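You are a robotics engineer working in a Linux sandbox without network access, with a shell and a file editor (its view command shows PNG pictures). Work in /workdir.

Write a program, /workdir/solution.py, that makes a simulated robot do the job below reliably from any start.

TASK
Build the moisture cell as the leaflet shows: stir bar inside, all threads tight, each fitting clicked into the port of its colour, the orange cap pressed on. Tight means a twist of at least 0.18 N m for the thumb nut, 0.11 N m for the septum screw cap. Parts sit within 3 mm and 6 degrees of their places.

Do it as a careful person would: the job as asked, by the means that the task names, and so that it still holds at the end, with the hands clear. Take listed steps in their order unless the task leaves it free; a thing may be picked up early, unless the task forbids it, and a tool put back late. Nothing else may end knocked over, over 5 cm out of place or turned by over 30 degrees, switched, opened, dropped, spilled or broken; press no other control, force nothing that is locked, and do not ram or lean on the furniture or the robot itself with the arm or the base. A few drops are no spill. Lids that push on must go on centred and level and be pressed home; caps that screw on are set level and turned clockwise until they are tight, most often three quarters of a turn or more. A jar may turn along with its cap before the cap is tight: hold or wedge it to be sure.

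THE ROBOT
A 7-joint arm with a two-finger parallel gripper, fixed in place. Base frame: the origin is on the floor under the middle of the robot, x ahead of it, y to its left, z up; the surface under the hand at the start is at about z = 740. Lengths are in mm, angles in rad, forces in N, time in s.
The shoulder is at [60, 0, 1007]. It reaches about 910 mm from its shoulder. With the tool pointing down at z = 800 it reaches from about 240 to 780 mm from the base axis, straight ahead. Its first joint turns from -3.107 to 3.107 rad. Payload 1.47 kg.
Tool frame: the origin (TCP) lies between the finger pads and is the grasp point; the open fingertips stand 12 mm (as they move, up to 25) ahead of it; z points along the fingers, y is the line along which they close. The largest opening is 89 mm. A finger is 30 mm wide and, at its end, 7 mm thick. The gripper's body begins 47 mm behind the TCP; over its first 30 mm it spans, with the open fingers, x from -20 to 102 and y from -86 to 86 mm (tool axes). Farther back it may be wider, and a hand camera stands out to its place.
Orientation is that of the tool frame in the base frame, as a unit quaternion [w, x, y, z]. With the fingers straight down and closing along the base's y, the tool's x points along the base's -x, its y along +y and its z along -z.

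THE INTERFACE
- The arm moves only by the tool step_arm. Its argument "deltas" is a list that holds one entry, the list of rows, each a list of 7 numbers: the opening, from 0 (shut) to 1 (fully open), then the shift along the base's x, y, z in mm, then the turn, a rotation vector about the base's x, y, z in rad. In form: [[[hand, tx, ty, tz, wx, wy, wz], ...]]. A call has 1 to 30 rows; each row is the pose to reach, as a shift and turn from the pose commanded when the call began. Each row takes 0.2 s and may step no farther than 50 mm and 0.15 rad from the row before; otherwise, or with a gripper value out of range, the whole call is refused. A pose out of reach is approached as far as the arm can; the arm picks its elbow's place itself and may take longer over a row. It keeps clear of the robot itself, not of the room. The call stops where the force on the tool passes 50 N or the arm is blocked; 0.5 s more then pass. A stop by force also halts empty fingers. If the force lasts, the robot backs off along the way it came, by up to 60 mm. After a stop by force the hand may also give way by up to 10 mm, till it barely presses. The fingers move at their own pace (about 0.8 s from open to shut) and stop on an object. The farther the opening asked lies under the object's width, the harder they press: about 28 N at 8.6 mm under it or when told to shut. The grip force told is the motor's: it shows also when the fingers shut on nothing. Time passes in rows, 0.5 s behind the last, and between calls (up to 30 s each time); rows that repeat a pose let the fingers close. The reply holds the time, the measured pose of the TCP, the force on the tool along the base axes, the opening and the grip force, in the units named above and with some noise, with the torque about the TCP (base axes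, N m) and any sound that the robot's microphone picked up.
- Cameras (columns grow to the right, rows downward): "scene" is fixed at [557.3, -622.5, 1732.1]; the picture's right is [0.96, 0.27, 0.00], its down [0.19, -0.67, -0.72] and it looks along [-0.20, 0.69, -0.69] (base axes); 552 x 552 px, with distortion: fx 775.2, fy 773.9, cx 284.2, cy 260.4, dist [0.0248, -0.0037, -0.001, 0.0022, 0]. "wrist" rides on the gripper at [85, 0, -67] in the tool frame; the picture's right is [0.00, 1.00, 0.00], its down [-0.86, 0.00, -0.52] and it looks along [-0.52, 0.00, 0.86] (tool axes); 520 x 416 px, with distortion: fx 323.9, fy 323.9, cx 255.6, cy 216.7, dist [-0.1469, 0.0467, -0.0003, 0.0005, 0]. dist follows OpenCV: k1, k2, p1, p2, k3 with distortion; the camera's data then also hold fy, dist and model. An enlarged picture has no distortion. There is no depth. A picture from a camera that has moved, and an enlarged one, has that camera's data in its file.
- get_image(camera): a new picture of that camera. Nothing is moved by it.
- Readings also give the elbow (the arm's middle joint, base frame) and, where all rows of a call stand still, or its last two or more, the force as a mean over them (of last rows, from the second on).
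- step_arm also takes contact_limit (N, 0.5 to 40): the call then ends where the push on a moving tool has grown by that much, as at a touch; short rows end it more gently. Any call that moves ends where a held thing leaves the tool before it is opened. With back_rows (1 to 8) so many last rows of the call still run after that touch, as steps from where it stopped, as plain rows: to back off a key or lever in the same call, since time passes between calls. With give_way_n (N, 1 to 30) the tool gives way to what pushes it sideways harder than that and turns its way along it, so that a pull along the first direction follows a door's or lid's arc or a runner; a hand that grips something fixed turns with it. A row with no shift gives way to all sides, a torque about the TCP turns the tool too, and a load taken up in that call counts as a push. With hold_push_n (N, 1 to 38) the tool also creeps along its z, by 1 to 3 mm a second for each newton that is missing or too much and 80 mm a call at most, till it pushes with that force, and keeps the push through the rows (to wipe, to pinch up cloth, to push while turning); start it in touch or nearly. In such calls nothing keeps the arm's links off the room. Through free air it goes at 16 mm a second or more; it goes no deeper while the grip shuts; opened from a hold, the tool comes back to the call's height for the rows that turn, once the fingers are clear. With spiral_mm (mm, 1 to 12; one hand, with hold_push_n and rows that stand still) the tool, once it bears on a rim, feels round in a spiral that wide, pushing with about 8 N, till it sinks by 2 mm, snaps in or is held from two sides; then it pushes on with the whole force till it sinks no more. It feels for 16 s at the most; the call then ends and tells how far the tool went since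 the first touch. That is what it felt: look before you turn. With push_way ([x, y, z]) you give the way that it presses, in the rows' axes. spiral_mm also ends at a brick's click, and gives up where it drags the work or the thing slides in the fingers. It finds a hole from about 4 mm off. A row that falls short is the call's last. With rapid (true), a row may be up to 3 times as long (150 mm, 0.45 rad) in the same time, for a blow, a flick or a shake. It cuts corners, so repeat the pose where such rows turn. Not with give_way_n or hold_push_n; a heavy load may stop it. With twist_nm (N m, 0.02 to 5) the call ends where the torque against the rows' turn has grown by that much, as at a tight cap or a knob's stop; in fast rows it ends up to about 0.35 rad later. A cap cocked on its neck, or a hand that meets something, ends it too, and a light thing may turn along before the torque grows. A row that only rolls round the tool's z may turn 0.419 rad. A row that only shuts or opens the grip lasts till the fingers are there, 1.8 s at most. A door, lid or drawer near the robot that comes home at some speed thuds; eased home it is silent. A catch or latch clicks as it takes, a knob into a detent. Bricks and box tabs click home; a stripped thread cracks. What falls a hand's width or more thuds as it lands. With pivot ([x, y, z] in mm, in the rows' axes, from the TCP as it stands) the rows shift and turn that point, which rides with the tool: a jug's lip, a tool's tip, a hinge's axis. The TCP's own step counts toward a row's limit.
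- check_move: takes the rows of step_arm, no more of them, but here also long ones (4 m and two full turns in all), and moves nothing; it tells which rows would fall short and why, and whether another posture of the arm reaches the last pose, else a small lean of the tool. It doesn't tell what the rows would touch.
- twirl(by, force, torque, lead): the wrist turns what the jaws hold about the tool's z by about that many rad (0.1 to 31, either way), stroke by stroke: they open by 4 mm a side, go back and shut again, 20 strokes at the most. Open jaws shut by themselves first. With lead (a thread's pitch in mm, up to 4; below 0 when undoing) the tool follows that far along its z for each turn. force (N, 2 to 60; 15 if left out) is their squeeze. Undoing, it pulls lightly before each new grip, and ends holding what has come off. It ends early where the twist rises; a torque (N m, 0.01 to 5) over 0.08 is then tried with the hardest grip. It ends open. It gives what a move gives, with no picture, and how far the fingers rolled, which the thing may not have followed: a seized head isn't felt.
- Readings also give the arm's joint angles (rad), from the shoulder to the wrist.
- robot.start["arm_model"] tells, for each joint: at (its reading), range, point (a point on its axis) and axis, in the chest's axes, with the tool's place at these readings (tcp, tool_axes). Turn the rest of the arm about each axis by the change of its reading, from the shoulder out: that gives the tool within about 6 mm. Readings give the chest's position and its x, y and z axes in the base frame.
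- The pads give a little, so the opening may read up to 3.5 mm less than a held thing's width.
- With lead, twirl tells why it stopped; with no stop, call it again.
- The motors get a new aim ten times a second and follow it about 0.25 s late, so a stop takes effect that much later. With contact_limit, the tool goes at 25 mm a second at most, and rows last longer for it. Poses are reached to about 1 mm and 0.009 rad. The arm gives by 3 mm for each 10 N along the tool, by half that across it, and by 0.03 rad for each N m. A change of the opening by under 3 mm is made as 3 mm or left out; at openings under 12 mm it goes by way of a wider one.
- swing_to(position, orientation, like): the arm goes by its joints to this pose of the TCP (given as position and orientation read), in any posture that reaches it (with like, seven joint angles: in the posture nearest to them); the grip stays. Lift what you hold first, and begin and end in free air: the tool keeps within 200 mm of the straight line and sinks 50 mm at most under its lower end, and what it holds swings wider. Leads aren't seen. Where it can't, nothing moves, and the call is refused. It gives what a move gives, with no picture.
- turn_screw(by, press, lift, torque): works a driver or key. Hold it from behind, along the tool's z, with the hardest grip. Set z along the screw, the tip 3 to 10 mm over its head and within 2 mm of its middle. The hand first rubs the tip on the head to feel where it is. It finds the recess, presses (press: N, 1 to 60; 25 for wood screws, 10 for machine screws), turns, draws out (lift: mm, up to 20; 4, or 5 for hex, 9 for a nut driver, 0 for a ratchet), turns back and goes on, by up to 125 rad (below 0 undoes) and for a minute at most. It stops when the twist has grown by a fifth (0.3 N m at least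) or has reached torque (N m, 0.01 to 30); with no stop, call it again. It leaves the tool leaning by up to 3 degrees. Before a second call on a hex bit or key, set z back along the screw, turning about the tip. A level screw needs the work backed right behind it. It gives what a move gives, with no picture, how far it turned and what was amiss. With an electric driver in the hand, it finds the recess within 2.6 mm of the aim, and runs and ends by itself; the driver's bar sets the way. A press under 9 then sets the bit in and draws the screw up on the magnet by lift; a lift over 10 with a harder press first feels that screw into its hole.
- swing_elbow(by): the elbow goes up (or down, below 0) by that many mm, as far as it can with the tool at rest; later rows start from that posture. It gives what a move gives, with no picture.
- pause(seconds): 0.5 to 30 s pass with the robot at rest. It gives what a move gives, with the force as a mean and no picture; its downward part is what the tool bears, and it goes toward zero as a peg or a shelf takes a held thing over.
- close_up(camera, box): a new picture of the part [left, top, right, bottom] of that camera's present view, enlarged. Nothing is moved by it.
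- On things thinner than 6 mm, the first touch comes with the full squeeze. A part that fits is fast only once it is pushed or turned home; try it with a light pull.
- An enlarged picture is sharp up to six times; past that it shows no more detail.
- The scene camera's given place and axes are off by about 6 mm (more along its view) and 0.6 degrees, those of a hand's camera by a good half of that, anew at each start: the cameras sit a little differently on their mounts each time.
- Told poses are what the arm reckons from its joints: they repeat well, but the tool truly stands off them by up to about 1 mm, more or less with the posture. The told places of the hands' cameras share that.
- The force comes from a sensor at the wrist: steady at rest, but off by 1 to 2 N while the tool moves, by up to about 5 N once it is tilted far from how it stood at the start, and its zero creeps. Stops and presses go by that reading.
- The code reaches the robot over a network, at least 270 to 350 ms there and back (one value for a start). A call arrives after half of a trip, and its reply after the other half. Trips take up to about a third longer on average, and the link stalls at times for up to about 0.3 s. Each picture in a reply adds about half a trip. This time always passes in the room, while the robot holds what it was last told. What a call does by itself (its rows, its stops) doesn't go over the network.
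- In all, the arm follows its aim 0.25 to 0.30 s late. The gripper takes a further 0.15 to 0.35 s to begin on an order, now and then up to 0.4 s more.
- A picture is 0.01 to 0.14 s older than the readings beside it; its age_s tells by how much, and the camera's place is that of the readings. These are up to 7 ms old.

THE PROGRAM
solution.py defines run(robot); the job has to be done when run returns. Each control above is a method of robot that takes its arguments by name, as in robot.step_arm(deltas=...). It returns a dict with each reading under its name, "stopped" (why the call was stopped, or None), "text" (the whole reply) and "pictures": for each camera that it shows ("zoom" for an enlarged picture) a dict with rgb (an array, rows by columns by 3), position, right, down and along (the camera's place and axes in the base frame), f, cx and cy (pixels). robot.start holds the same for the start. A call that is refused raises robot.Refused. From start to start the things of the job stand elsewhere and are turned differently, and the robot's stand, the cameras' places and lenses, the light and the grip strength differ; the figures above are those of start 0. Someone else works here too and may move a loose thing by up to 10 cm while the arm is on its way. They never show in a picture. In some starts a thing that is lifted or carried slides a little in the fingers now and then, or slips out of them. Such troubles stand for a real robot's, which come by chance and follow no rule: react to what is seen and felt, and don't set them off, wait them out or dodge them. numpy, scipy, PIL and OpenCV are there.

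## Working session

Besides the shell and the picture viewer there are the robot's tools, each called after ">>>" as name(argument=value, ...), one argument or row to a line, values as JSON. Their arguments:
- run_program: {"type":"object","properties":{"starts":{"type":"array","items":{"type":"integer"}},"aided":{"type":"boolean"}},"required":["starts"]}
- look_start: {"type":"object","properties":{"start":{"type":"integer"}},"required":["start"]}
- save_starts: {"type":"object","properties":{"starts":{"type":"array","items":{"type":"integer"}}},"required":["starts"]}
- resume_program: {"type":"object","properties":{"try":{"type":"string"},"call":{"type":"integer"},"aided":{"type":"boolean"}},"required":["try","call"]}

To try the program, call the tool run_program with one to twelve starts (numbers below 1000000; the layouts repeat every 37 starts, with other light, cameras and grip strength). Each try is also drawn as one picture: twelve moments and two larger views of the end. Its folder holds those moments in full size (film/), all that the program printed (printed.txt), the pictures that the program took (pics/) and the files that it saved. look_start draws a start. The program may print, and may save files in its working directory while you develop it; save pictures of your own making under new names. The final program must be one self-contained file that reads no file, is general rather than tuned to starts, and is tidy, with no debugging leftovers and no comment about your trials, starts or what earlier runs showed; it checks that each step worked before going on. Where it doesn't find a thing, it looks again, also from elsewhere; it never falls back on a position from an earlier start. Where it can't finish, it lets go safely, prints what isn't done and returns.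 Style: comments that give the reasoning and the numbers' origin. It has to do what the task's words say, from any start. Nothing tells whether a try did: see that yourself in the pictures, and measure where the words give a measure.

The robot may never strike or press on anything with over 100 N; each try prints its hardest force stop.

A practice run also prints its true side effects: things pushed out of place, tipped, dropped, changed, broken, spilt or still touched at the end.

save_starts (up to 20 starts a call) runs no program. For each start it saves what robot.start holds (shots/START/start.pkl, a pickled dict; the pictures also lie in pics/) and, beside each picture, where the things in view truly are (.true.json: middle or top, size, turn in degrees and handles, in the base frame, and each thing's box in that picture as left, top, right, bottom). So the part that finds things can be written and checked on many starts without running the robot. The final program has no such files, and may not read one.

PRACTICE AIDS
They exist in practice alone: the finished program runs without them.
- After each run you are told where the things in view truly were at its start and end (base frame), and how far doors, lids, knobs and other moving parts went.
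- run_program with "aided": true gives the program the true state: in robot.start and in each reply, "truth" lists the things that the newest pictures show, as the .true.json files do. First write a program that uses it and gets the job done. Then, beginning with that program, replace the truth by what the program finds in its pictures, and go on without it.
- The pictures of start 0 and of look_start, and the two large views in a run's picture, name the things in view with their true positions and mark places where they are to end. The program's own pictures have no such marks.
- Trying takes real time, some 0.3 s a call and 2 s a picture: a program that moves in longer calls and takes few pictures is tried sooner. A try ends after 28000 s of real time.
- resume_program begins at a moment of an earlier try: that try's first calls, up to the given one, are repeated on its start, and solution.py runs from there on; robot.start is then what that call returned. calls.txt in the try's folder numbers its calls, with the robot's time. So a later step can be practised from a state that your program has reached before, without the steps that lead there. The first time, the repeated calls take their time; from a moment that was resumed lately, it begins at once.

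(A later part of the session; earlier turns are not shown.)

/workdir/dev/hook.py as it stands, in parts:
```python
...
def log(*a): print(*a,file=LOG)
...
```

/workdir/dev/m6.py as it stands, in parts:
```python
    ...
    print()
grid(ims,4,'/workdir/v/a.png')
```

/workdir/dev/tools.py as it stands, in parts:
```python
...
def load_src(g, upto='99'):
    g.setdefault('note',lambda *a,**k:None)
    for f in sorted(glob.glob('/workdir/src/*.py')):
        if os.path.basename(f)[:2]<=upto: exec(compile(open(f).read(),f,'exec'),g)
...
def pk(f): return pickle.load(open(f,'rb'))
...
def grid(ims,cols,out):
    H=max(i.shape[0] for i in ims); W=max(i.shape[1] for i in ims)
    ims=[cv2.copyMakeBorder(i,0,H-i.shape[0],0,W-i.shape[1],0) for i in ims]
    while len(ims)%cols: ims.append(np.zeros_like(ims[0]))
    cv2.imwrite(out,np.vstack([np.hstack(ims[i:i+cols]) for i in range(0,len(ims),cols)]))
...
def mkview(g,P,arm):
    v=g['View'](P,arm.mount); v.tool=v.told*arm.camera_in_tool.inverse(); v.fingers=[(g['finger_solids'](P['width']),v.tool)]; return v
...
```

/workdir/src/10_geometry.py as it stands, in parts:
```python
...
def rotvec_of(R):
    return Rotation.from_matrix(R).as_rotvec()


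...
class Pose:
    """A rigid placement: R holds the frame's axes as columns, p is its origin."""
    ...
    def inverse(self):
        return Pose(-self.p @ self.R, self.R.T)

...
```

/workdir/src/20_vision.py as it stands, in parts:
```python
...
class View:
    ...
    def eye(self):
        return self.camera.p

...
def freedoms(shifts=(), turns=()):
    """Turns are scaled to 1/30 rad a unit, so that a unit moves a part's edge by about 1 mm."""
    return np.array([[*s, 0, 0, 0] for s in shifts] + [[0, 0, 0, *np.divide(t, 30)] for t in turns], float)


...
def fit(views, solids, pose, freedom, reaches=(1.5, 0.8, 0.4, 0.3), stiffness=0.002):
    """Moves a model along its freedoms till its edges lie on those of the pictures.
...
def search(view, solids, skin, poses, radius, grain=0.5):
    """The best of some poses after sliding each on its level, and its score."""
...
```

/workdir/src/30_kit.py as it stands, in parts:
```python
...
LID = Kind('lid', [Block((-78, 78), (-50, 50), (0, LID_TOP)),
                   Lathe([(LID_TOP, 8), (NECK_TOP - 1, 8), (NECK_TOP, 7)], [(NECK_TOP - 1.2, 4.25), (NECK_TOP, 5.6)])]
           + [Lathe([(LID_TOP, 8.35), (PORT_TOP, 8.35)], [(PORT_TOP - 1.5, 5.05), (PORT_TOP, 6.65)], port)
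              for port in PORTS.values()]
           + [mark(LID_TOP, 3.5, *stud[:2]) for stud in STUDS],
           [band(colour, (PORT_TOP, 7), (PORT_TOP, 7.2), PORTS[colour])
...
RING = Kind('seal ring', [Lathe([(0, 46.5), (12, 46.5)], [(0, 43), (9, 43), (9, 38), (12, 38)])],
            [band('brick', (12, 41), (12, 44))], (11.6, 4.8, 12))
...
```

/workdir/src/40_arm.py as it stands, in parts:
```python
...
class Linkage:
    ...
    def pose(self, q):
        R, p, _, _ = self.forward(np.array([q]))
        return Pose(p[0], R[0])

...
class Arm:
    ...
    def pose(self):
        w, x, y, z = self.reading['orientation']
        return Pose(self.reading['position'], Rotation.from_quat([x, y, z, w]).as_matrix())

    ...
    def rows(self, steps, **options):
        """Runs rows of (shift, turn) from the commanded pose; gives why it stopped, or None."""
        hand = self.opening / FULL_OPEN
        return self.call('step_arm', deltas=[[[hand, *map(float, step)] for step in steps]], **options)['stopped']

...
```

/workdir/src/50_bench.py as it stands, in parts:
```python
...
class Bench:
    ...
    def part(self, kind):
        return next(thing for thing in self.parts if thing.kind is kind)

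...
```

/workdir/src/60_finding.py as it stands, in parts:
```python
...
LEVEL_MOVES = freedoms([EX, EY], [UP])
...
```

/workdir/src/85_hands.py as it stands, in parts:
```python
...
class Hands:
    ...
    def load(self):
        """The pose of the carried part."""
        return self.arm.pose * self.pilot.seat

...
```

```bash
cd /workdir && sed -n '/STATE 0/,$p' runs/010_start0/log.txt | sed 's/ q \[[^]]*\]//; s/ [0-9.]*s$//; s/step_arm //; s/array//' | cut -c 1-230; for s in 4 9 10; do echo; grep -E '^#|truth|left' runs/010_start$s/log.txt | grep -v find | cut -c 1-150; done
```

```text
=== STATE 0 call 26
plan glass cell (np.float64(0.5385185185185185), np.float64(3.1977326158563003e-09), ([ 0.,  0., -1.]), array([ 0. ,  0. , 44.8]))
27 (2, ([1., 0., 0., 0., 0., 0., 0.]), {}) t 67.5 p [363.9, 374.7, 934.9] F [-0.06, -0.1, -0.24] T [0.02, -0.02, 0.01] w 88.7 0.1
28 swing_to {} t 69.9 p [274.7, 525.2, 873.3] F [-0.2, -0.1, -0.1] T [0.0, -0.03, 0.0] w 88.7 0.0 dq 0.01
29 close_up {'camera': 'wrist', 'box': [120, 103, 398, 325]}
# inspect glass cell [-0.91  1.1   0.  ] 0.45 0.28
30 (1, ([  1.  ,  -0.81,   0.88, -29.49,   0.  ,  -0.  ,  -0.  ]), {}) t 71.8 p [274.1, 525.6, 844.6] F [-0.4, 0.1, -0.1] T [0.0, -0.07, 0.0] w 88.7 0.0
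31 (10, ([  1.  ,  -0.  ,  -0.  , -45.79,   0.  ,   0.  ,   0.  ]), {'contact_limit': 4.0}) t 74.7 p [274.1, 525.7, 798.9] F [-0.3, -0.1, -0.1] T [0.01, -0.06, 0.0] w 88.7 0.1
32 (2, ([0.83, 0.  , 0.  , 0.  , 0.  , 0.  , 0.  ]), {}) t 76.3 p [274.0, 525.6, 798.6] F [-0.4, -0.2, 0.17] T [0.05, -0.09, -0.01] w 83.6 26.5
33 close_up {'camera': 'wrist', 'box': [89, 141, 433, 416]}
# in hand [-0.36  0.    0.21] [-0.   -0.01  0.  ] 0.38
34 (1, ([ 0.83,  0.  ,  0.  , 30.  ,  0.  ,  0.  ,  0.  ]), {}) t 78.2 p [273.9, 526.3, 828.6] F [-0.4, -0.1, -1.6] T [0.01, -0.06, 0.0] w 83.6 26.3
35 swing_to {} t 79.9 p [274.6, 525.6, 898.5] F [-0.2, 0.2, -1.3] T [-0.02, -0.03, -0.01] w 83.6 25.8 dq 0.01
36 swing_to {} t 82.2 p [372.0, 374.3, 1043.6] F [-0.3, -0.1, -1.8] T [0.01, -0.05, 0.0] w 83.6 25.9 dq 0.06
37 swing_to {} t 84.5 p [372.9, 372.8, 904.5] F [-0.5, -0.1, -1.6] T [0.01, -0.08, -0.01] w 83.6 24.9 dq 0.03
38 (2, ([  0.83,  -0.35,   0.31, -44.9 ,   0.  ,  -0.  ,  -0.  ]), {}) t 85.8 p [372.5, 373.1, 859.8] F [-0.3, -0.3, -1.7] T [0.04, -0.05, 0.0] w 83.6 25.7
39 close_up {'camera': 'wrist', 'box': [56, 88, 466, 416]}
# in hand [-0.22  0.    0.61] [-0.   -0.01  0.  ] 0.37
# sight [-0.18 -0.19 -0.14] 0.61
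truth [(([ 1.41,  1.03, 94.41]), 1, 122.0)] [-0.01  0.01 96.7 ]
40 (1, ([  0.83,  -0.13,  -0.17, -12.2 ,  -0.  ,   0.  ,  -0.  ]), {}) t 87.6 p [372.3, 373.3, 847.3] F [-0.3, 0.1, -1.7] T [-0.01, -0.05, 0.0] w 83.6 26.0
41 (1, ([ 0.83, -0.06, -0.36,  0.24,  0.  ,  0.  ,  0.  ]), {}) t 88.7 p [372.2, 373.0, 847.6] F [-0.3, 0.2, -1.6] T [-0.02, -0.06, 0.0] w 83.6 25.5
42 (7, ([  0.83,  -0.  ,  -0.  , -15.5 ,   0.  ,   0.  ,   0.  ]), {'contact_limit': 4}) t 91.1 p [372.5, 373.2, 836.6] F [-0.1, -0.4, -0.3] T [0.07, -0.02, 0.0] w 83.6 25.3 stopped in row 7: the force on the tool changed by as mu
left 2.5
43 (2, ([1., 0., 0., 0., 0., 0., 0.]), {}) t 92.8 p [372.6, 373.2, 836.6] F [-0.17, -0.32, -0.15] T [0.06, -0.04, 0.0] w 88.7 0.1
44 (2, ([ 1.,  0.,  0., 50.,  0.,  0.,  0.]), {}) t 94.3 p [372.2, 373.0, 887.1] F [-0.5, -0.1, -0.4] T [0.01, -0.08, 0.0] w 88.7 0.0
45 close_up {'camera': 'wrist', 'box': [100, 109, 420, 365]}
# sight [-0.25 -0.36 -0.11] 0.28
truth [(([ 1.41,  1.03, 70.41]), 0, 122.0)] [-0.12  0.06 73.5 ]
46 (1, ([ 1.,  0.,  0., 10.,  0.,  0.,  0.]), {}) t 96.0 p [371.7, 372.5, 896.2] F [-0.5, -0.2, -0.5] T [0.02, -0.07, 0.0] w 88.7 0.1
=== STATE glass call 46
plan stir bar (np.float64(0.7718421052631579), np.float64(4.118700986890357e-09), ([-1.,  0., -0.]), array([-2.,  0., 12.]))
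47 (2, ([0.25, 0.  , 0.  , 0.  , 0.  , 0.  , 0.  ]), {}) t 98.2 p [371.8, 372.6, 896.5] F [-0.41, -0.06, -0.48] T [-0.01, -0.06, 0.0] w 21.9 0.1
48 (1, ([ 0.25,  0.  ,  0.  , 15.  ,  0.  ,  0.  ,  0.  ]), {}) t 99.3 p [372.5, 372.4, 911.6] F [-0.8, -0.3, -0.4] T [0.03, -0.11, 0.0] w 21.9 0.1
49 swing_to {} t 101.0 p [372.7, 372.3, 982.2] F [-0.4, 0.1, -0.2] T [-0.02, -0.06, 0.0] w 21.9 0.0 dq 0.01
50 swing_to {} t 103.6 p [177.3, 551.9, 812.3] F [-0.2, -0.1, -0.3] T [0.02, -0.04, 0.0] w 21.9 0.1 dq 0.04
51 close_up {'camera': 'wrist', 'box': [191, 174, 327, 283]}
# inspect stir bar [ 0.06 -0.37  0.  ] 0.85 0.65
52 (2, ([  0.25,   0.09,  -0.47, -30.43,   0.  ,  -0.  ,   0.01]), {}) t 105.5 p [177.6, 550.7, 781.7] F [-0.3, -0.2, -0.2] T [0.02, -0.05, 0.0] w 21.9 0.0
53 (1, ([ 0.25, -0.15,  0.63,  0.14,  0.  ,  0.  ,  0.  ]), {}) t 107.3 p [177.7, 551.9, 782.0] F [-0.4, -0.2, -0.1] T [0.02, -0.07, 0.01] w 21.9 0.0
54 (4, ([  0.25,  -0.  ,  -0.  , -15.13,   0.  ,   0.  ,   0.  ]), {'contact_limit': 4.0}) t 109.0 p [177.6, 551.8, 766.1] F [-0.3, -0.1, -0.3] T [0.01, -0.05, 0.0] w 21.9 0.1
55 (2, ([0., 0., 0., 0., 0., 0., 0.]), {}) t 110.7 p [177.1, 551.6, 766.2] F [-0.31, 0.01, -0.33] T [0.0, -0.05, 0.0] w 7.7 27.2
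56 close_up {'camera': 'wrist', 'box': [206, 246, 314, 332]}
# in hand [ 0.37 -0.    0.27] [ 0.   -0.01  0.  ] 0.7
57 (1, ([ 0.,  0.,  0., 30.,  0.,  0.,  0.]), {}) t 112.6 p [177.0, 551.6, 796.4] F [-0.5, 0.1, -0.3] T [-0.01, -0.08, 0.0] w 7.7 27.2
58 swing_to {} t 115.2 p [371.2, 374.3, 974.1] F [-0.3, 0.0, -0.5] T [0.0, -0.04, 0.0] w 7.7 27.8 dq 0.07
59 swing_to {} t 117.3 p [372.2, 373.6, 904.0] F [-0.4, 0.0, -0.3] T [-0.01, -0.06, 0.0] w 7.7 28.8 dq 0.06
60 (1, ([  0.  ,  -0.61,   0.16, -15.3 ,  -0.  ,   0.  ,  -0.  ]), {}) t 118.5 p [371.0, 373.5, 889.0] F [-0.3, 0.0, -0.4] T [0.0, -0.06, 0.0] w 7.7 27.9
61 close_up {'camera': 'wrist', 'box': [148, 164, 372, 343]}
# in hand [ 0.23 -0.    0.14] [ 0. -0. -0.] 0.43
# sight [ 0.66 -0.75  0.23] 0.31
truth [(([ -0.  ,  -0.39, 126.41]), 90, -135.0)] [ -0.26  -0.56 126.3 ]
62 (1, ([  0.  ,   1.25,  -0.49, -12.3 ,  -0.  ,   0.  ,  -0.  ]), {}) t 120.3 p [372.0, 373.6, 876.0] F [-0.2, 0.0, -0.4] T [0.0, -0.03, 0.0] w 7.7 28.8
63 (1, ([ 0.  ,  0.21, -0.47,  0.56,  0.  ,  0.  ,  0.  ]), {}) t 121.4 p [372.4, 372.7, 877.4] F [-0.2, 0.0, -0.4] T [0.0, -0.04, 0.0] w 7.7 27.4
64 (20, ([  0.,  -0.,  -0., -49.,   0.,   0.,   0.]), {'contact_limit': 4}) t 126.3 p [372.0, 372.8, 827.4] F [-0.4, 0.1, -0.2] T [-0.01, -0.07, 0.0] w 7.7 28.2
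left -1.0
65 (2, ([0.2, 0. , 0. , 0. , 0. , 0. , 0. ]), {}) t 128.0 p [371.9, 372.8, 827.7] F [-0.37, 0.13, -0.13] T [-0.02, -0.06, 0.0] w 17.7 0.0
66 (2, ([ 0.2,  0. ,  0. , 50. ,  0. ,  0. ,  0. ]), {}) t 129.3 p [372.7, 373.0, 878.5] F [-0.2, -0.4, -0.3] T [0.03, -0.03, -0.02] w 17.7 0.1
67 close_up {'camera': 'wrist', 'box': [186, 166, 328, 279]}
# sight [-0.85  4.15 -0.  ] 0.26
truth [(([ 9.89, 10.93, 42.41]), 90, 47.0)] [ 0.96 -0.38 64.7 ]
68 (1, ([ 0.2,  0. ,  0. , 10. ,  0. ,  0. ,  0. ]), {}) t 131.0 p [372.2, 372.7, 888.2] F [-0.2, 0.2, -0.3] T [-0.05, -0.04, -0.01] w 17.7 0.1
=== STATE bar call 68
plan seal ring (np.float64(2.8), np.float64(2.4095134030203873e-09), ([ 0.,  0., -1.]), array([ 0. , 40.7,  6.8]))
69 (2, ([0.29, 0.  , 0.  , 0.  , 0.  , 0.  , 0.  ]), {}) t 132.8 p [372.4, 372.9, 888.4] F [-0.4, 0.06, -0.38] T [-0.01, -0.06, 0.0] w 25.7 0.0
70 (1, ([ 0.29,  0.  ,  0.  , 15.  ,  0.  ,  0.  ,  0.  ]), {}) t 134.7 p [372.7, 373.0, 902.0] F [-0.5, 0.0, -0.2] T [0.01, -0.09, 0.0] w 25.7 0.1
71 swing_to {} t 136.1 p [372.5, 373.0, 972.2] F [-0.2, -0.1, 0.1] T [0.0, -0.02, 0.0] w 25.7 0.0 dq 0.01
72 swing_to {} t 138.5 p [282.6, 556.3, 923.4] F [-0.3, 0.0, -0.4] T [0.0, -0.05, 0.0] w 25.7 0.0 dq 0.04
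73 swing_to {} t 140.9 p [100.5, 680.0, 832.2] F [-0.3, 0.2, -0.2] T [-0.03, -0.06, 0.0] w 25.7 0.0 dq 0.01
74 close_up {'camera': 'wrist', 'box': [195, 97, 460, 309]}
# inspect seal ring [-0.19  0.04  0.  ] 0.89 0.75
75 (2, ([  0.29,  -1.57,  -0.08, -30.4 ,   0.  ,   0.  ,   0.  ]), {}) t 143.6 p [97.8, 679.7, 801.1] F [-0.4, 0.2, 0.0] T [-0.04, -0.06, 0.0] w 25.7 0.1
76 (1, ([0.29, 0.87, 0.19, 0.56, 0.  , 0.  , 0.  ]), {}) t 144.7 p [98.6, 679.8, 802.3] F [-0.3, 0.2, -0.3] T [-0.02, -0.04, 0.0] w 25.7 0.0
77 (7, ([  0.29,  -0.  ,  -0.  , -30.5 ,   0.  ,   0.  ,   0.  ]), {'contact_limit': 4.0}) t 147.0 p [98.5, 680.5, 771.6] F [-0.2, 0.2, -0.1] T [-0.01, -0.02, 0.0] w 25.7 0.0
78 (2, ([0., 0., 0., 0., 0., 0., 0.]), {}) t 148.9 p [98.5, 680.5, 772.0] F [-0.24, 0.22, 0.03] T [-0.03, -0.02, 0.0] w 11.2 28.1
79 close_up {'camera': 'wrist', 'box': [219, 159, 495, 379]}
# in hand [ 1.58 -0.   -0.53] [0. 0. 0.] 0.9
80 (1, ([ 0.,  0.,  0., 30.,  0.,  0.,  0.]), {}) t 151.6 p [97.9, 680.0, 800.7] F [-0.2, 0.1, -0.7] T [-0.02, -0.03, 0.0] w 11.2 27.7
81 swing_to {} t 153.4 p [271.2, 545.5, 929.3] F [-0.5, 0.1, -0.6] T [-0.03, -0.07, 0.01] w 11.2 27.6 dq 0.01
82 swing_to {} t 155.9 p [342.5, 346.1, 994.3] F [-0.5, 0.1, -0.6] T [-0.02, -0.07, 0.0] w 11.2 27.7 dq 0.07
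83 swing_to {} t 158.1 p [342.9, 345.1, 924.6] F [-0.3, 0.1, -0.5] T [-0.02, -0.06, 0.0] w 11.2 28.1 dq 0.05
84 (2, ([  0.  ,   0.06,  -0.1 , -30.1 ,   0.  ,   0.  ,   0.  ]), {}) t 159.4 p [343.1, 344.9, 894.5] F [-0.4, 0.0, -0.5] T [-0.01, -0.06, 0.0] w 11.2 27.8
85 close_up {'camera': 'wrist', 'box': [179, 121, 520, 393]}
# in hand [ 1.52 -0.    0.82] [ 0.   -0.01  0.  ] 0.8
# sight [-0.18 -0.62  0.1 ] 0.35
truth [(([ -0.71,   0.32, 127.41]), 1, -153.0)] [  0.31   0.04 128.03]
86 (1, ([  0.  ,  -0.32,  -0.51, -12.  ,   0.  ,   0.  ,   0.  ]), {}) t 161.1 p [342.9, 344.1, 882.6] F [-0.3, 0.3, -0.5] T [-0.04, -0.05, 0.0] w 11.2 28.0
87 (1, ([0.  , 0.24, 0.11, 0.12, 0.  , 0.  , 0.  ]), {}) t 162.2 p [342.9, 344.2, 882.5] F [-0.4, 0.3, -0.4] T [-0.04, -0.06, 0.0] w 11.2 28.0
88 (6, ([  0.,  -0.,  -0., -14.,   0.,   0.,   0.]), {'contact_limit': 4}) t 164.5 p [343.7, 345.1, 871.6] F [-0.4, -0.1, 0.7] T [0.0, -0.05, -0.01] w 11.2 27.9 stopped in row 6: the force on the tool changed by as much as was ask
left 1.1000000000000227
89 (2, ([0.24, 0.  , 0.  , 0.  , 0.  , 0.  , 0.  ]), {}) t 166.2 p [343.5, 344.3, 871.8] F [-0.32, 0.18, -0.23] T [-0.04, -0.06, 0.0] w 21.2 0.0
90 (2, ([ 0.24,  0.  ,  0.  , 50.  ,  0.  ,  0.  ,  0.  ]), {}) t 167.5 p [343.3, 344.3, 921.4] F [-0.5, 0.1, -0.5] T [-0.01, -0.09, 0.0] w 21.2 0.0
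91 close_up {'camera': 'wrist', 'box': [193, 101, 476, 327]}
# sight [-1.27  0.7  -1.07] 0.81
truth [(([ -0.  ,   1.03, 103.41]), 0, -152.0)] [  0.06   0.49 104.92]
92 (1, ([ 0.24,  0.  ,  0.  , 10.  ,  0.  ,  0.  ,  0.  ]), {}) t 169.2 p [343.0, 344.1, 931.2] F [-0.4, -0.2, -0.6] T [0.02, -0.04, 0.0] w 21.2 0.0
=== STATE ring call 92
plan lid (np.float64(2.0), np.float64(0.07818790548910981), ([ 0.,  0., -1.]), array([ 0. ,  0. , 19.8]))
93 (2, ([0.34, 0.  , 0.  , 0.  , 0.  , 0.  , 0.  ]), {}) t 171.0 p [343.4, 344.5, 931.6] F [-0.25, 0.02, -0.49] T [-0.01, -0.03, -0.01] w 29.9 0.1
94 swing_to {} t 174.2 p [278.3, 321.9, 889.0] F [-0.1, 0.0, -0.4] T [0.0, -0.02, 0.0] w 29.9 0.0 dq 0.04
95 swing_to {} t 177.3 p [217.4, 283.3, 845.1] F [-0.3, 0.1, -0.5] T [-0.02, -0.06, -0.01] w 29.9 0.1 dq 0.07
96 close_up {'camera': 'wrist', 'box': [76, 35, 443, 328]}
# inspect lid [0.5  0.68 0.  ] 0.82 0.79
97 (2, ([  0.34,   0.11,   1.19, -30.22,   0.  ,   0.  ,   0.  ]), {}) t 179.4 p [217.1, 284.9, 814.2] F [-0.3, 0.3, -0.1] T [-0.03, -0.05, -0.01] w 29.9 0.1
98 (6, ([  0.34,  -0.  ,  -0.  , -29.32,   0.  ,   0.  ,   0.  ]), {'contact_limit': 4.0}) t 181.5 p [217.1, 285.5, 785.5] F [-0.4, 0.0, -0.3] T [0.0, -0.06, 0.0] w 29.9 0.0
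99 (1, ([ 0.34,  0.32, -0.75, -0.  ,  0.  ,  0.  ,  0.  ]), {}) t 182.5 p [217.5, 284.3, 785.4] F [-0.4, 0.1, -0.4] T [-0.01, -0.07, 0.0] w 29.9 0.0
100 (2, ([0., 0., 0., 0., 0., 0., 0.]), {}) t 184.5 p [217.4, 284.3, 785.4] F [-0.59, 0.06, -0.21] T [-0.02, -0.01, 0.02] w 16.0 27.5
101 close_up {'camera': 'wrist', 'box': [57, 61, 467, 388]}
# in hand [ 1.82  0.   -0.22] [0. 0. 0.] 0.9
102 (1, ([ 0.,  0.,  0., 30.,  0.,  0.,  0.]), {}) t 186.2 p [217.6, 284.1, 816.2] F [-0.4, 0.3, -1.2] T [-0.03, -0.08, -0.01] w 16.0 28.0
103 swing_to {} t 187.8 p [218.2, 284.0, 885.4] F [-0.4, 0.0, -2.1] T [0.02, -0.07, -0.01] w 16.0 27.8 dq 0.01
104 swing_to {} t 190.4 p [371.5, 374.2, 944.6] F [-0.4, -0.1, -1.8] T [0.01, -0.07, 0.0] w 16.0 28.0 dq 0.01
105 (1, ([  0.  ,   0.84,  -1.03, -14.5 ,   0.  ,  -0.  ,   0.  ]), {}) t 192.4 p [372.7, 372.5, 930.3] F [-0.3, 0.2, -1.9] T [-0.04, -0.06, 0.0] w 16.0 27.9
106 close_up {'camera': 'wrist', 'box': [36, 39, 489, 401]}
# in hand [ 1.82 -0.   -0.18] [-0.  0.  0.] 0.83
# sight [ 0.18 -1.92 -0.  ] 0.6
truth [(([  1.41,  -0.39, 158.41]), 0, -45.0)] [  0.68  -0.11 158.4 ]
107 (1, ([  0.  ,  -0.18,  -1.25, -12.2 ,  -0.  ,   0.  ,  -0.01]), {}) t 194.2 p [372.5, 370.2, 918.8] F [-0.4, -0.1, -2.2] T [0.01, -0.07, -0.01] w 16.0 27.8
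108 (1, ([ 0.  , -0.04,  0.72, -0.56,  0.  ,  0.  ,  0.  ]), {}) t 195.3 p [373.1, 371.6, 918.1] F [-0.5, -0.2, -2.0] T [0.03, -0.08, 0.0] w 16.0 27.3
109 (1, ([ 0.  , -0.52, -0.4 , -0.  ,  0.  ,  0.  ,  0.  ]), {}) t 196.3 p [371.9, 371.3, 917.7] F [-0.5, -0.3, -1.9] T [0.05, -0.08, -0.01] w 16.0 28.0
110 (1, ([ 0.  ,  0.44, -0.16,  0.32,  0.  ,  0.  ,  0.  ]), {}) t 197.5 p [373.0, 371.5, 918.4] F [-0.2, -0.3, -1.9] T [0.03, -0.03, 0.01] w 16.0 28.2
111 (1, ([ 0.  , -0.44, -0.32, -0.24,  0.  ,  0.  ,  0.  ]), {}) t 198.6 p [371.9, 370.9, 917.8] F [-0.3, -0.2, -1.8] T [0.02, -0.05, -0.01] w 16.0 28.0
112 (1, ([0.  , 0.44, 0.16, 0.24, 0.  , 0.  , 0.  ]), {}) t 199.7 p [372.1, 370.8, 918.0] F [-0.3, 0.0, -1.9] T [0.0, -0.05, 0.0] w 16.0 27.9
113 (10, ([  0. ,  -0. ,  -0. , -24.2,   0. ,   0. ,   0. ]), {'contact_limit': 4}) t 202.8 p [372.4, 371.8, 897.5] F [0.1, 2.3, -2.8] T [0.07, -0.07, -0.02] w 16.0 28.4 stopped in row 10: the force on the tool changed by as much 
left 1.7000000000000455
114 (2, ([0.29, 0.  , 0.  , 0.  , 0.  , 0.  , 0.  ]), {}) t 204.4 p [372.8, 371.1, 899.5] F [-0.38, 0.9, -1.06] T [0.03, -0.08, -0.01] w 25.7 0.1
115 (2, ([ 0.29,  0.  ,  0.  , 50.  ,  0.  ,  0.  ,  0.  ]), {}) t 205.8 p [372.5, 371.4, 948.7] F [-0.3, 0.0, -0.3] T [0.01, -0.04, 0.0] w 25.7 0.0
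116 close_up {'camera': 'wrist', 'box': [66, 32, 454, 343]}
# sight [ 0.47 -0.01 -1.5 ] 0.78
truth [(([  1.41,  -0.39, 123.41]), 0, -45.0)] [  0.91  -0.84 125.6 ]
117 (1, ([ 0.29,  0.  ,  0.  , 10.  ,  0.  ,  0.  ,  0.  ]), {}) t 207.5 p [372.4, 370.7, 958.7] F [-0.5, -0.1, -0.7] T [0.01, -0.07, -0.01] w 25.7 0.0
=== STATE lid call 117

# inspect glass cell [-0.65  1.17  0.  ] 0.44 0.31
# in hand [-0.12 -0.   -0.05] [ 0.   -0.01 -0.  ] 0.17
# in hand [-0.15  0.    0.62] [-0.  0. -0.] 0.26
# sight [-0.16  0.44  0.31] 0.54
truth [(array([ 0.46, -0.62, 94.45]), 0, 162.0)] [ 0.59  0.35 97.3 ]
left 1.3999999999999773
# sight [-0.59  1.11 -0.69] 0.41
truth [(array([-0.96, -0.62, 70.45]), 0, 162.0)] [-0.28 -0.18 72.1 ]
# inspect stir bar [0.32 0.21 0.  ] 0.9 0.71
# in hand [0.13 0.   0.08] [ 0. -0. -0.] 0.5
# in hand [ 0.22 -0.    0.19] [-0. -0. -0.] 0.38
# sight [-0.04  1.01 -0.41] 0.32
truth [(array([  0.46,  -0.62, 125.45]), 90, 45.0)] [  0.06   0.02 126.1 ]
left -0.2999999999999545
# sight [-0.62  2.8   0.  ] 0.22
truth [(array([-0.25, -1.33, 42.45]), 90, 44.0)] [-0.93  0.2  64.5 ]
# inspect seal ring [-0.33 -0.9   0.  ] 0.89 0.75
# in hand [ 1.83  0.   -2.27] [ 0.    0.02 -0.  ] 0.59
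# in hand [ 1.93  0.   -2.35] [ 0.    0.02 -0.  ] 0.54
# sight [-2.22  0.47  0.16] 0.28
truth [(array([ -0.96,  -0.62, 128.45]), 0, 29.0)] [ -0.51  -0.55 127.7 ]
left 1.5
# sight [-2.04  0.08 -0.72] 0.89
truth [(array([ -0.25,  -1.33, 103.45]), 0, 29.0)] [  0.69   0.84 104.58]
# inspect lid [0.79 0.31 0.  ] 0.77 0.75
# in hand [ 0.33  0.   -0.6 ] [-0.  0.  0.] 0.34
# in hand [ 0.36 -0.   -0.58] [0. 0. 0.] 0.33
# sight [0. 0. 0.] 0.0
truth [(array([ -0.96,   0.8 , 158.45]), 0, -45.0)] [  0.19   1.27 158.5 ]
left 0.7000000000000455
# sight [-0.91  0.75  0.24] 0.78
truth [(array([ -0.96,  -0.62, 123.45]), 0, -45.0)] [  0.14   0.48 123.9 ]

# inspect glass cell [-2.35  2.02  0.  ] 0.45 0.3
# in hand [-0.94  0.    0.25] [-0.   -0.01 -0.  ] 0.33
# in hand [-0.86  0.    0.28] [-0.   -0.01  0.  ] 0.36
# sight [ 0.11 -0.24 -0.04] 0.58
truth [(array([-0.92, -0.26, 96.35]), 0, 92.0)] [-0.01  0.07 97.  ]
left -0.6000000000000227
# sight [ 0.46 -0.48  0.13] 0.44
truth [(array([-0.21,  0.45, 70.35]), 0, 92.0)] [-0.01  0.5  70.6 ]
# inspect stir bar [ 0.42 -0.95  0.  ] 0.85 0.64
# in hand [-0.2  -0.   -0.18] [-0.  0. -0.] 0.62
# in hand [-0.27 -0.   -0.21] [0. 0. 0.] 0.46
# sight [ 0.55 -0.17  0.12] 0.39
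truth [(array([ -0.92,   1.15, 126.35]), 90, 46.0)] [ -0.62   0.92 126.3 ]
left -0.39999999999997726
# sight [4.   0.29 0.  ] 0.23
truth [(array([-3.04,  0.45, 42.35]), 90, 79.0)] [ 1.13  0.66 64.5 ]
# inspect seal ring [ 0.08 -0.14  0.  ] 0.89 0.74
# in hand [ 0.21  0.   -0.39] [ 0. -0. -0.] 0.74
# in hand [ 0.27  0.   -0.7 ] [-0. -0.  0.] 0.73
# sight [-2.65 -0.62  0.15] 0.34
truth [(array([  0.5 ,  -1.67, 127.35]), 1, 121.0)] [  0.08  -1.33 127.29]
left -0.2999999999999545
# sight [ 1.23 -0.57  0.56] 0.87
truth [(array([ -0.21,  -0.97, 103.35]), 0, 121.0)] [ -1.22  -1.18 103.05]
# inspect lid [ 0.61 -0.21  0.  ] 0.84 0.79
# in hand [-0.34 -0.   -0.31] [ 0. -0.  0.] 0.54
# in hand [-0.31  0.   -0.33] [ 0. -0.  0.] 0.58
# sight [0. 0. 0.] 0.0
truth [(array([ -0.21,  -0.97, 158.35]), 0, -45.0)] [  0.08  -0.72 158.3 ]
left -0.1999999999999318
# sight [-0.   -1.02  0.05] 0.79
truth [(array([ -0.92,  -0.26, 123.35]), 0, -45.0)] [ -0.23   0.61 123.9 ]

# inspect glass cell [4.35 0.71 0.  ] 0.45 0.32
# inspect glass cell [-0.22  0.01  0.  ] 0.45 0.32
# in hand [0.27 0.   1.  ] [ 0.  0. -0.] 0.34
# in hand [-0.23  0.    0.77] [-0.   -0.01  0.  ] 0.33
# sight [0.42 0.28 0.26] 0.68
truth [(array([ 0.07, -0.46, 95.9 ]), 0, 73.0)] [-0.05 -0.27 96.6 ]
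left -0.8999999999999773
# sight [-0.3  -0.06  0.1 ] 0.48
truth [(array([ 0.77,  1.66, 69.9 ]), 0, 73.0)] [-0.05  0.86 70.7 ]
# inspect stir bar [ 0.73 -0.23  0.  ] 0.84 0.57
# in hand [ 0.46 -0.    0.43] [ 0. -0. -0.] 0.62
# in hand [ 0.02  0.   -0.01] [ 0. -0. -0.] 0.54
# sight [-0.31 -0.08  0.16] 0.43
truth [(array([  0.07,  -0.46, 124.9 ]), 90, 46.0)] [ -0.51  -0.52 125.1 ]
left -0.2999999999999545
# sight [-1.79 -2.54  0.  ] 0.24
truth [(array([-10.54,  -4.  ,  41.9 ]), 90, 20.0)] [ 0.17 -1.41 64.2 ]
# inspect seal ring [0.16 0.23 0.  ] 0.89 0.76
# in hand [ 1.33 -0.   -0.6 ] [0. 0. 0.] 0.88
# in hand [ 1.28  0.   -0.58] [ 0.  0. -0.] 0.86
# sight [-0.37 -0.35  0.22] 0.45
truth [(array([ -0.64,   0.24, 127.9 ]), 0, -55.0)] [ -0.12   0.14 128.28]
left -1.0
# sight [-0.8   0.25  0.16] 0.88
truth [(array([  0.77,   0.24, 102.9 ]), 0, -55.0)] [  0.1    0.05 103.7 ]
# inspect lid [0.47 0.44 0.  ] 0.88 0.81
# in hand [ 1.98 -0.   -0.13] [-0.  0.  0.] 0.83
# in hand [ 1.99 -0.   -0.1 ] [-0.  0.  0.] 0.81
# sight [0. 0. 0.] 0.0
truth [(array([  0.07,  -0.46, 157.9 ]), 0, -45.0)] [ -0.32  -0.84 158.7 ]
left -0.09999999999990905
# sight [-0.46 -0.4   0.15] 0.85
truth [(array([  1.48,  -0.46, 122.9 ]), 0, -45.0)] [  0.26   0.01 123.9 ]
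```

```bash
cd /workdir && cat > dev/ov.py <<'E'
import sys,glob,cv2,os
from tools import grid
# ov.py folder [first last] | files
fs=[]
for a in sys.argv[1:]:
    d,_,r=a.partition(':'); allf=sorted(glob.glob(f'/workdir/runs/{d}/o*.png'))
    if r:
        for x in r.split(','):
            lo,_,hi=x.partition('-'); fs+=[f for f in allf if int(lo)<=int(os.path.basename(f)[1:-4])<=int(hi or lo)]
    else: fs+=allf
ims=[]
for f in fs:
    im=cv2.imread(f); im=cv2.resize(im,(480,384),interpolation=cv2.INTER_AREA); cv2.putText(im,f.split('/')[-2][4:]+' '+os.path.basename(f)[1:-4],(4,16),0,0.55,(0,0,255),2); ims.append(im)
grid(ims,min(4,len(ims)),'/workdir/v/a.png')
E
python dev/ov.py 010_start0
```

```text
(no output)
```

View /workdir/v/a.png

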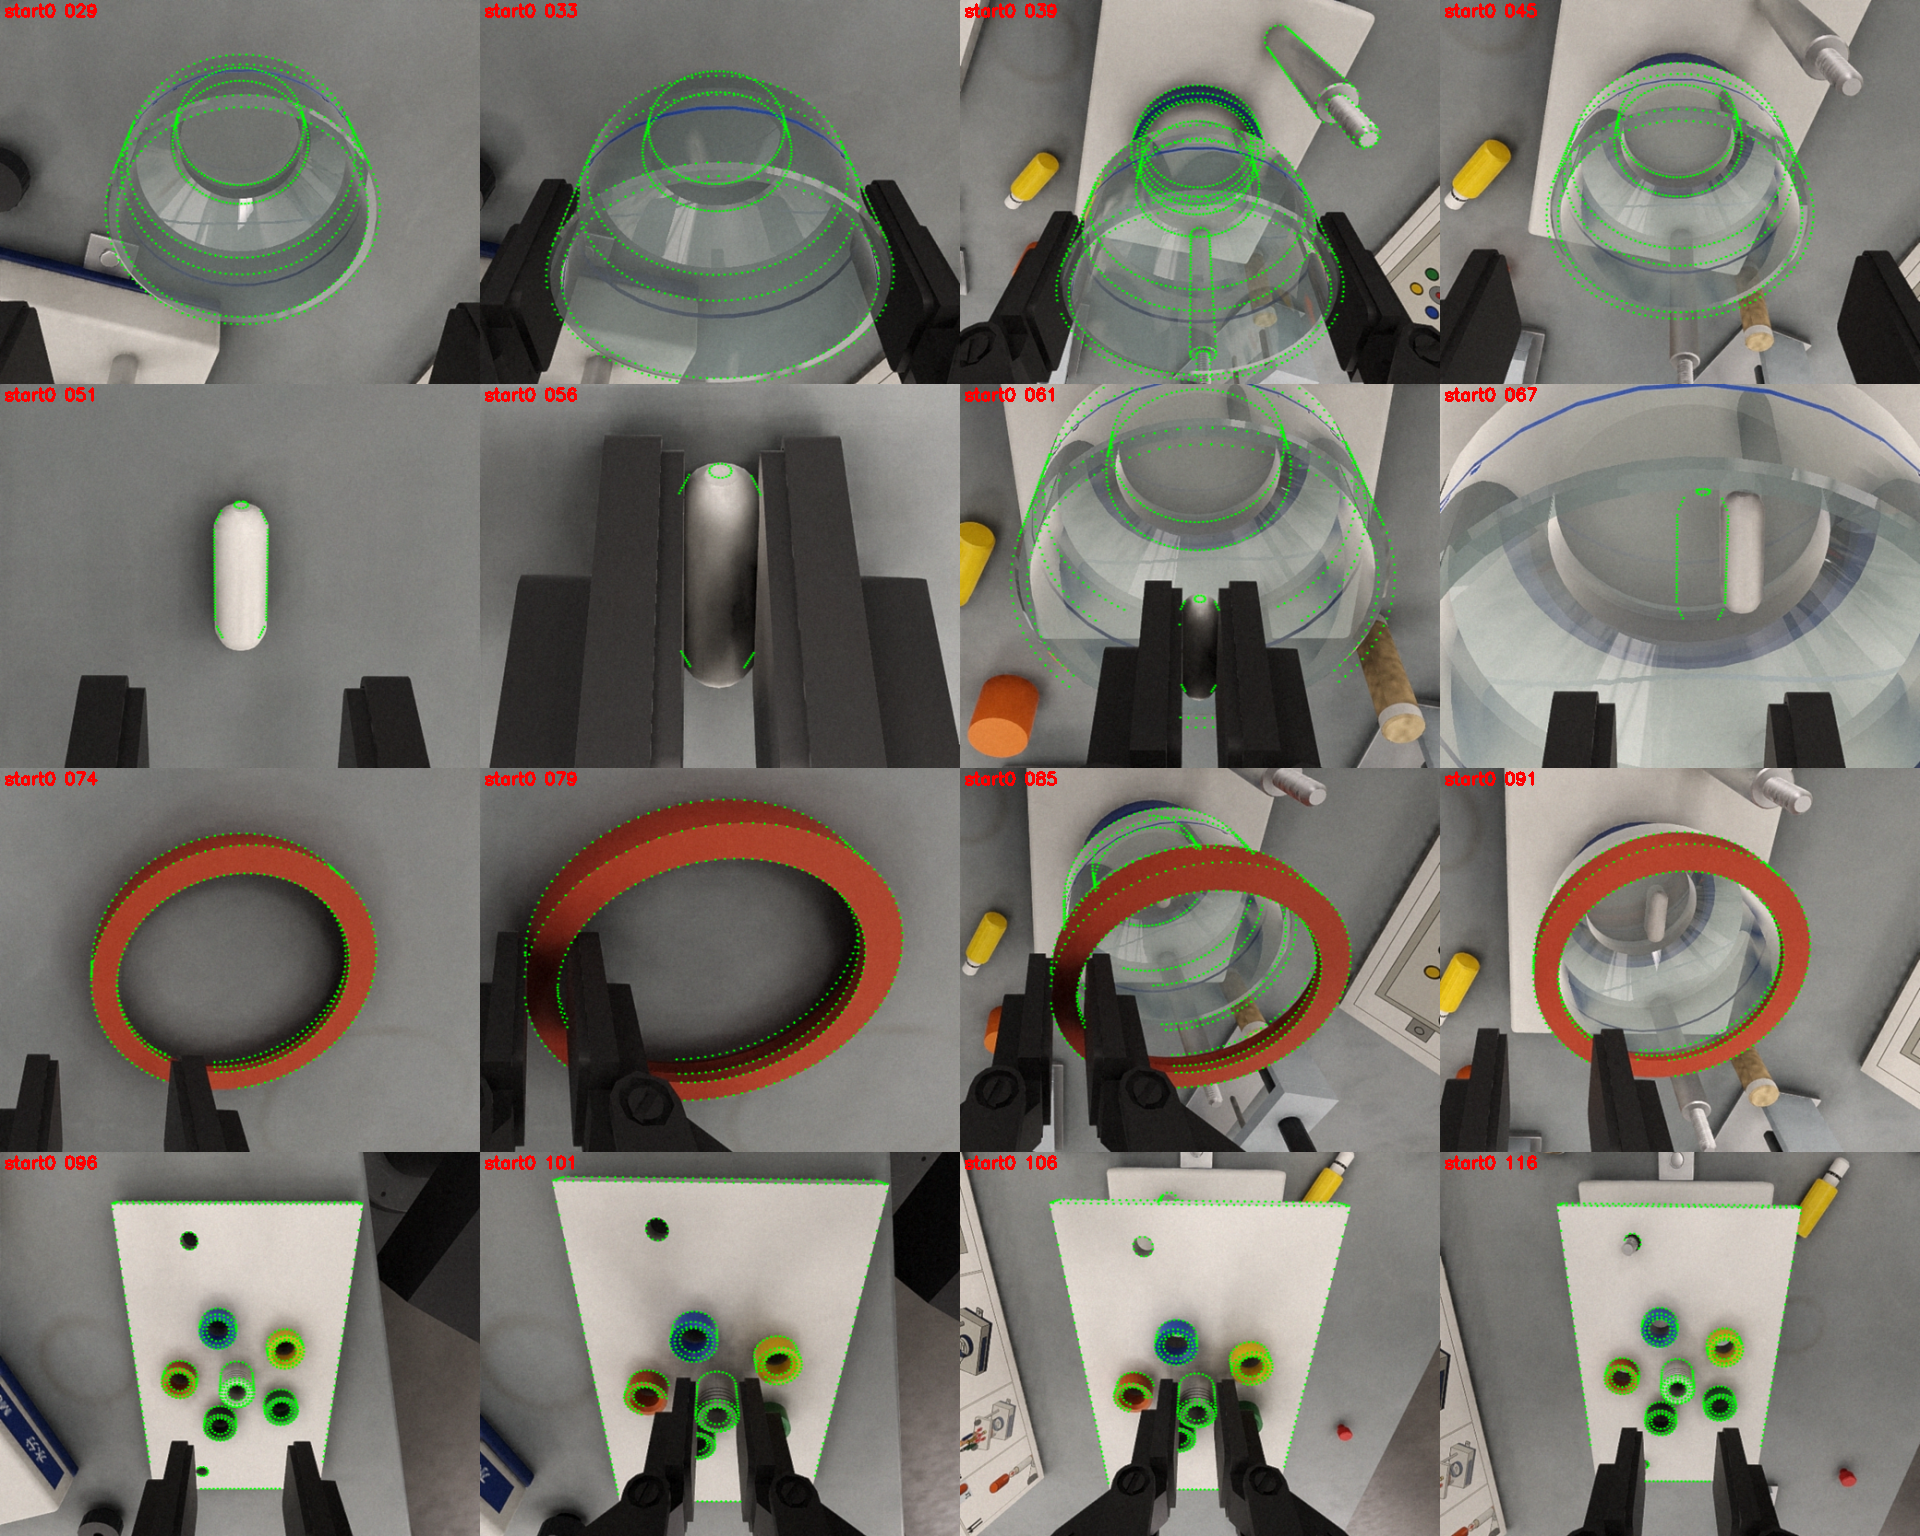

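```bash
cd /workdir/dev && cat >> tools.py <<'E'

def state(g,d,tag):
    S=pk(f'/workdir/runs/{d}/state_{tag}.pkl')
    class R: start=S['start']
    arm=g['Arm'](R); Pose=g['Pose']; arm.mount=Pose(*S['mount']); b=g['Bench'](arm.linkage.shoulder); b.level=S['level']
    for t,(p,f) in zip([b.base,b.leaflet]+b.stands+b.parts,S['poses']): t.pose=p and Pose(*p); t.fitted=f
    return arm,b,S
def getview(g,d,n,arm,S=None):
    P=pk(f'/workdir/runs/{d}/p{n:03d}.pkl'); v=mkview(g,P,arm); v.truth=P.get('truth')
    if S: v.bench_colour=S['colour']
    return v
def calls(d,pat):
    L=open(f'/workdir/runs/{d}/log.txt').read().splitlines(); out=[]; n=0
    for l in L:
        if l[:1].isdigit(): n=int(l.split()[0])
        if pat in l: out.append(n)
    return out
E
cat > t10.py <<'E'
from tools import *
load_src(globals())
ALL=freedoms(np.eye(3),np.eye(3))
for d in ('010_start0','010_start4','010_start9','010_start10'):
    arm,b,S=state(globals(),d,'0')
    for K in (LID,RING):
        n=calls(d,'inspect '+K.name)[-1]; m=[x for x in calls(d,'in hand') if x>n][0]
        th=b.part(K); out=[]
        for k in (n,m):
            v=getview(globals(),d,k,arm,S)
            p,s=fit([v],K.solids,th.pose,LEVEL_MOVES,(4,3,2,1)); p,s=fit([v],K.solids,p,ALL); out.append(p)
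            print(d,K.name,k,'rel tool',(p(K.middle)-th.middle)@v.tool.R,'rot',rotvec_of(p.R@th.pose.R.T)@v.tool.R*57.3,round(s,2))
E
python t10.py; cat > t11.py <<'E'
from tools import *
load_src(globals())
d='010_start9'; arm,b,S=state(globals(),d,'0'); ims=[]
n=calls(d,'inspect glass')[-1]; 
for d,k in (('010_start9',n),('010_start10',calls('010_start10','sight')[1])):
    arm,b,S=state(globals(),d,'0'); v=getview(globals(),d,k,arm,S)
    ims.append(cv2.resize(v.rgb[...,::-1].astype(np.uint8),None,fx=1.8,fy=1.8,interpolation=cv2.INTER_CUBIC))
grid(ims,2,'../v/a.png')
E
python t11.py
```

```text
010_start0 lid 96 rel tool [-0.31 -0.75 -0.19] rot [-0.19 -0.01 -0.16] 0.81
010_start0 lid 101 rel tool [ 0.18 -0.69 -0.29] rot [-0.18  0.   -0.15] 0.9
010_start0 seal ring 74 rel tool [ 0.32 -0.16 -0.21] rot [ 0.07  0.12 -2.93] 0.91
010_start0 seal ring 79 rel tool [ 3.08 -1.32 -2.09] rot [-0.64 -0.04  9.21] 0.17
010_start4 lid 103 rel tool [ 0.22  0.86 -0.53] rot [-0.17 -0.23 -0.15] 0.79
010_start4 lid 107 rel tool [ 0.36  1.2  -0.31] rot [-0.18 -0.17 -0.16] 0.9
010_start4 seal ring 77 rel tool [-2.3   2.51  4.56] rot [ 2.19 -1.01  4.85] 0.16
010_start4 seal ring 82 rel tool [-0.55  1.39 -0.61] rot [-0.04  0.07  0.13] 0.85
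010_start9 lid 108 rel tool [ 0.7  -0.39 -0.47] rot [-0.06 -0.17 -0.13] 0.85
010_start9 lid 113 rel tool [ 0.74 -1.1  -0.38] rot [-0.14 -0.17 -0.15] 0.82
010_start9 seal ring 86 rel tool [ 0.06 -0.22 -0.13] rot [ -0.16   0.01 -12.64] 0.89
010_start9 seal ring 90 rel tool [ 0.4  -0.44 -0.86] rot [-0.44  0.21 23.38] 0.9
010_start10 lid 108 rel tool [ 0.17 -0.63 -0.47] rot [-0.23 -0.1  -0.1 ] 0.83
010_start10 lid 112 rel tool [ 0.18 -0.06 -0.48] rot [-0.28 -0.07 -0.06] 0.88
010_start10 seal ring 87 rel tool [ 0.01 -0.33 -0.15] rot [ -0.28  -0.01 -18.14] 0.89
010_start10 seal ring 91 rel tool [-0.19 -0.01 -1.01] rot [ 0.2   0.28 49.69] 0.84
```

View /workdir/v/a.png

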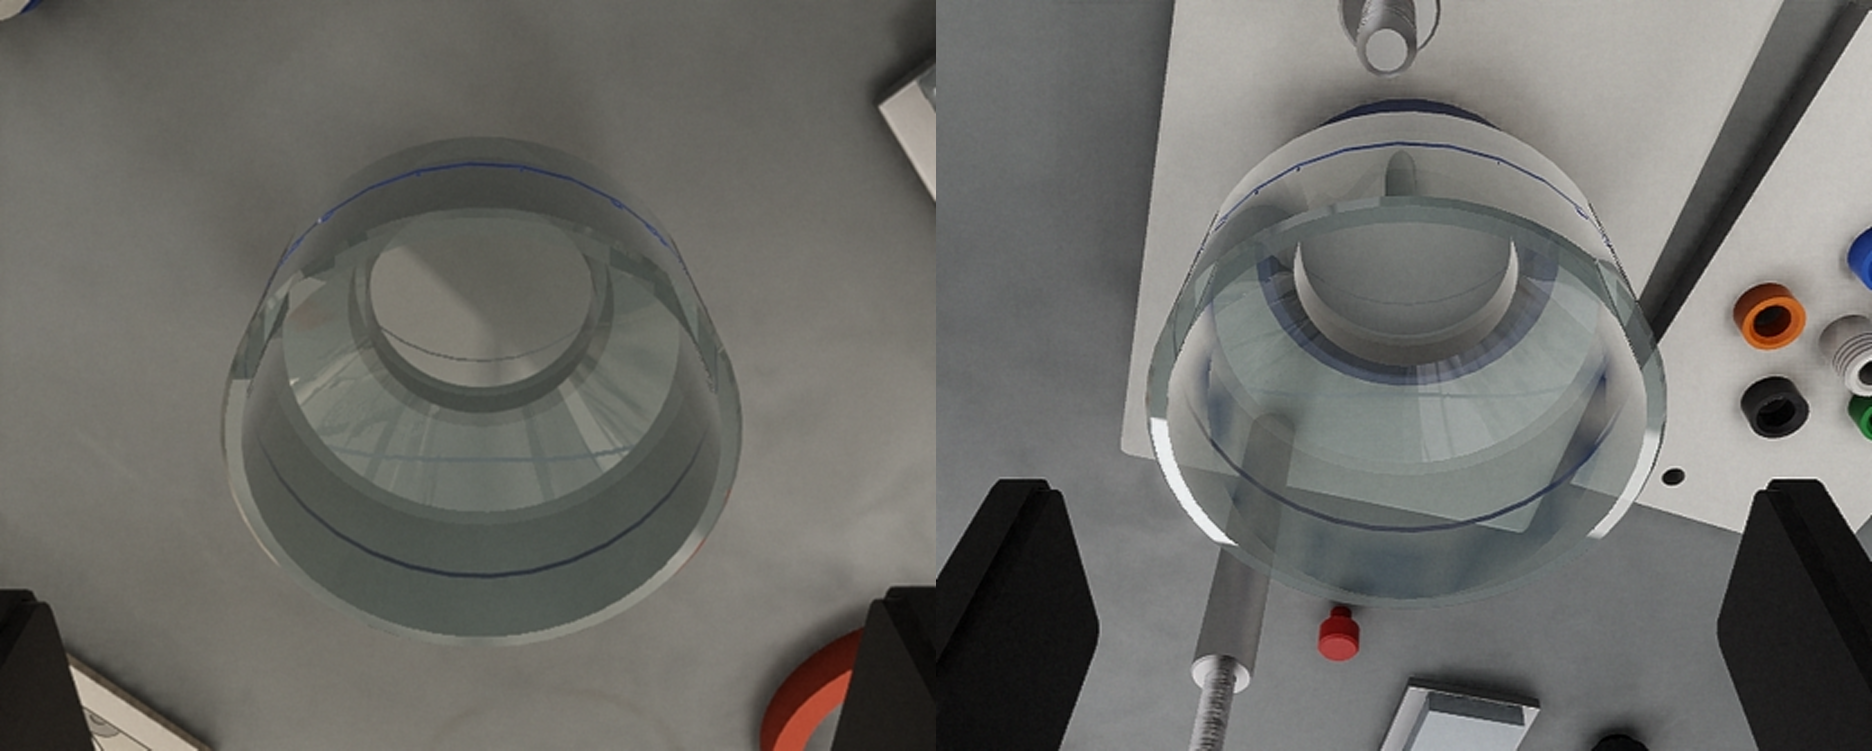

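```bash
cd /workdir/dev && cat > t10.py <<'E'
from tools import *
load_src(globals())
import re
for d in ('010_start0','010_start10'):
    arm,b,S=state(globals(),d,'0')
    print(arm.camera_in_tool.p, (Pose(S['start']['position'],arm.pose.R).inverse()*arm.lens.told).p, S['start']['arm_model']['tool_axes'], S['start']['orientation'])
    L=open(f'/workdir/runs/{d}/log.txt').read().splitlines()
    for m in calls(d,'in hand'):
        v=getview(globals(),d,m,arm,S)
        l=[x for x in L if x.startswith(f'{m-1} ')][0]; p=np.array(eval(re.search(r' p (\[.*?\])',l).group(1)))
        print(m,(v.tool.p-p)@v.tool.R)
E
python t10.py; grep -n "^9[5-9] \|^10[01] " ../runs/010_start0/calls.txt | cut -c 1-300; python - <<'E'
import pickle
P=pickle.load(open('/workdir/runs/010_start0/p101.pkl','rb')); print({k:v for k,v in P.items() if k not in('rgb','truth')})
E
```

```text
[ 85.83   0.37 -67.16] [ 85.6    0.36 -67.5 ] [[-1.0, -0.0006, 0.0005], [-0.0006, 1.0, -0.0012], [-0.0005, -0.0012, -1.0]] [0.0, 0.0, 1.0, -0.001]
33 [-0.47 -0.01  0.13]
39 [ 0.04 -0.61  0.37]
56 [-0.06 -0.54  0.11]
61 [ 0.06 -0.63  0.17]
79 [-0.35 -0.59  0.19]
85 [-0.36 -0.63 -0.33]
101 [-1.22 -0.16 -0.05]
106 [-1.25  0.   -0.31]
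[ 87.7   -0.03 -69.8 ] [ 87.5   0.  -69.9] [[-1.0, 0.0003, 0.0], [0.0003, 1.0, 0.0], [0.0, 0.0, -1.0]] [0.0, 0.0, 1.0, 0.0]
43 [-1.73  0.46 -0.4 ]
49 [-2.26  0.29 -0.07]
68 [-2.34 -0.29 -0.23]
73 [-1.8   0.26 -0.31]
91 [-1.83  0.4   0.02]
96 [-2.09  0.97  0.35]
112 [-1.7   0.46 -0.27]
117 [-2.01  0.34  0.03]
95:95 177.3 s swing_to
96:96 177.7 s close_up
97:97 179.4 s step_arm
98:98 181.5 s step_arm
99:99 182.5 s step_arm
100:100 184.5 s step_arm
101:101 184.8 s close_up
{'position': array([256.4, 209.2, 852.6]), 'right': array([-8.866e-01, -4.624e-01, -3.000e-04]), 'down': array([-0.3962,  0.7592,  0.5165]), 'along': array([-0.2386,  0.4581, -0.8563]), 'f': 374.0, 'cx': 251.6, 'cy': 198.0, 'age_s': 0.017, 'width': 16.0, 'q': [0.977, -0.091, 0.091, 2.766, 0.016, 0.464, 2.145]}
```

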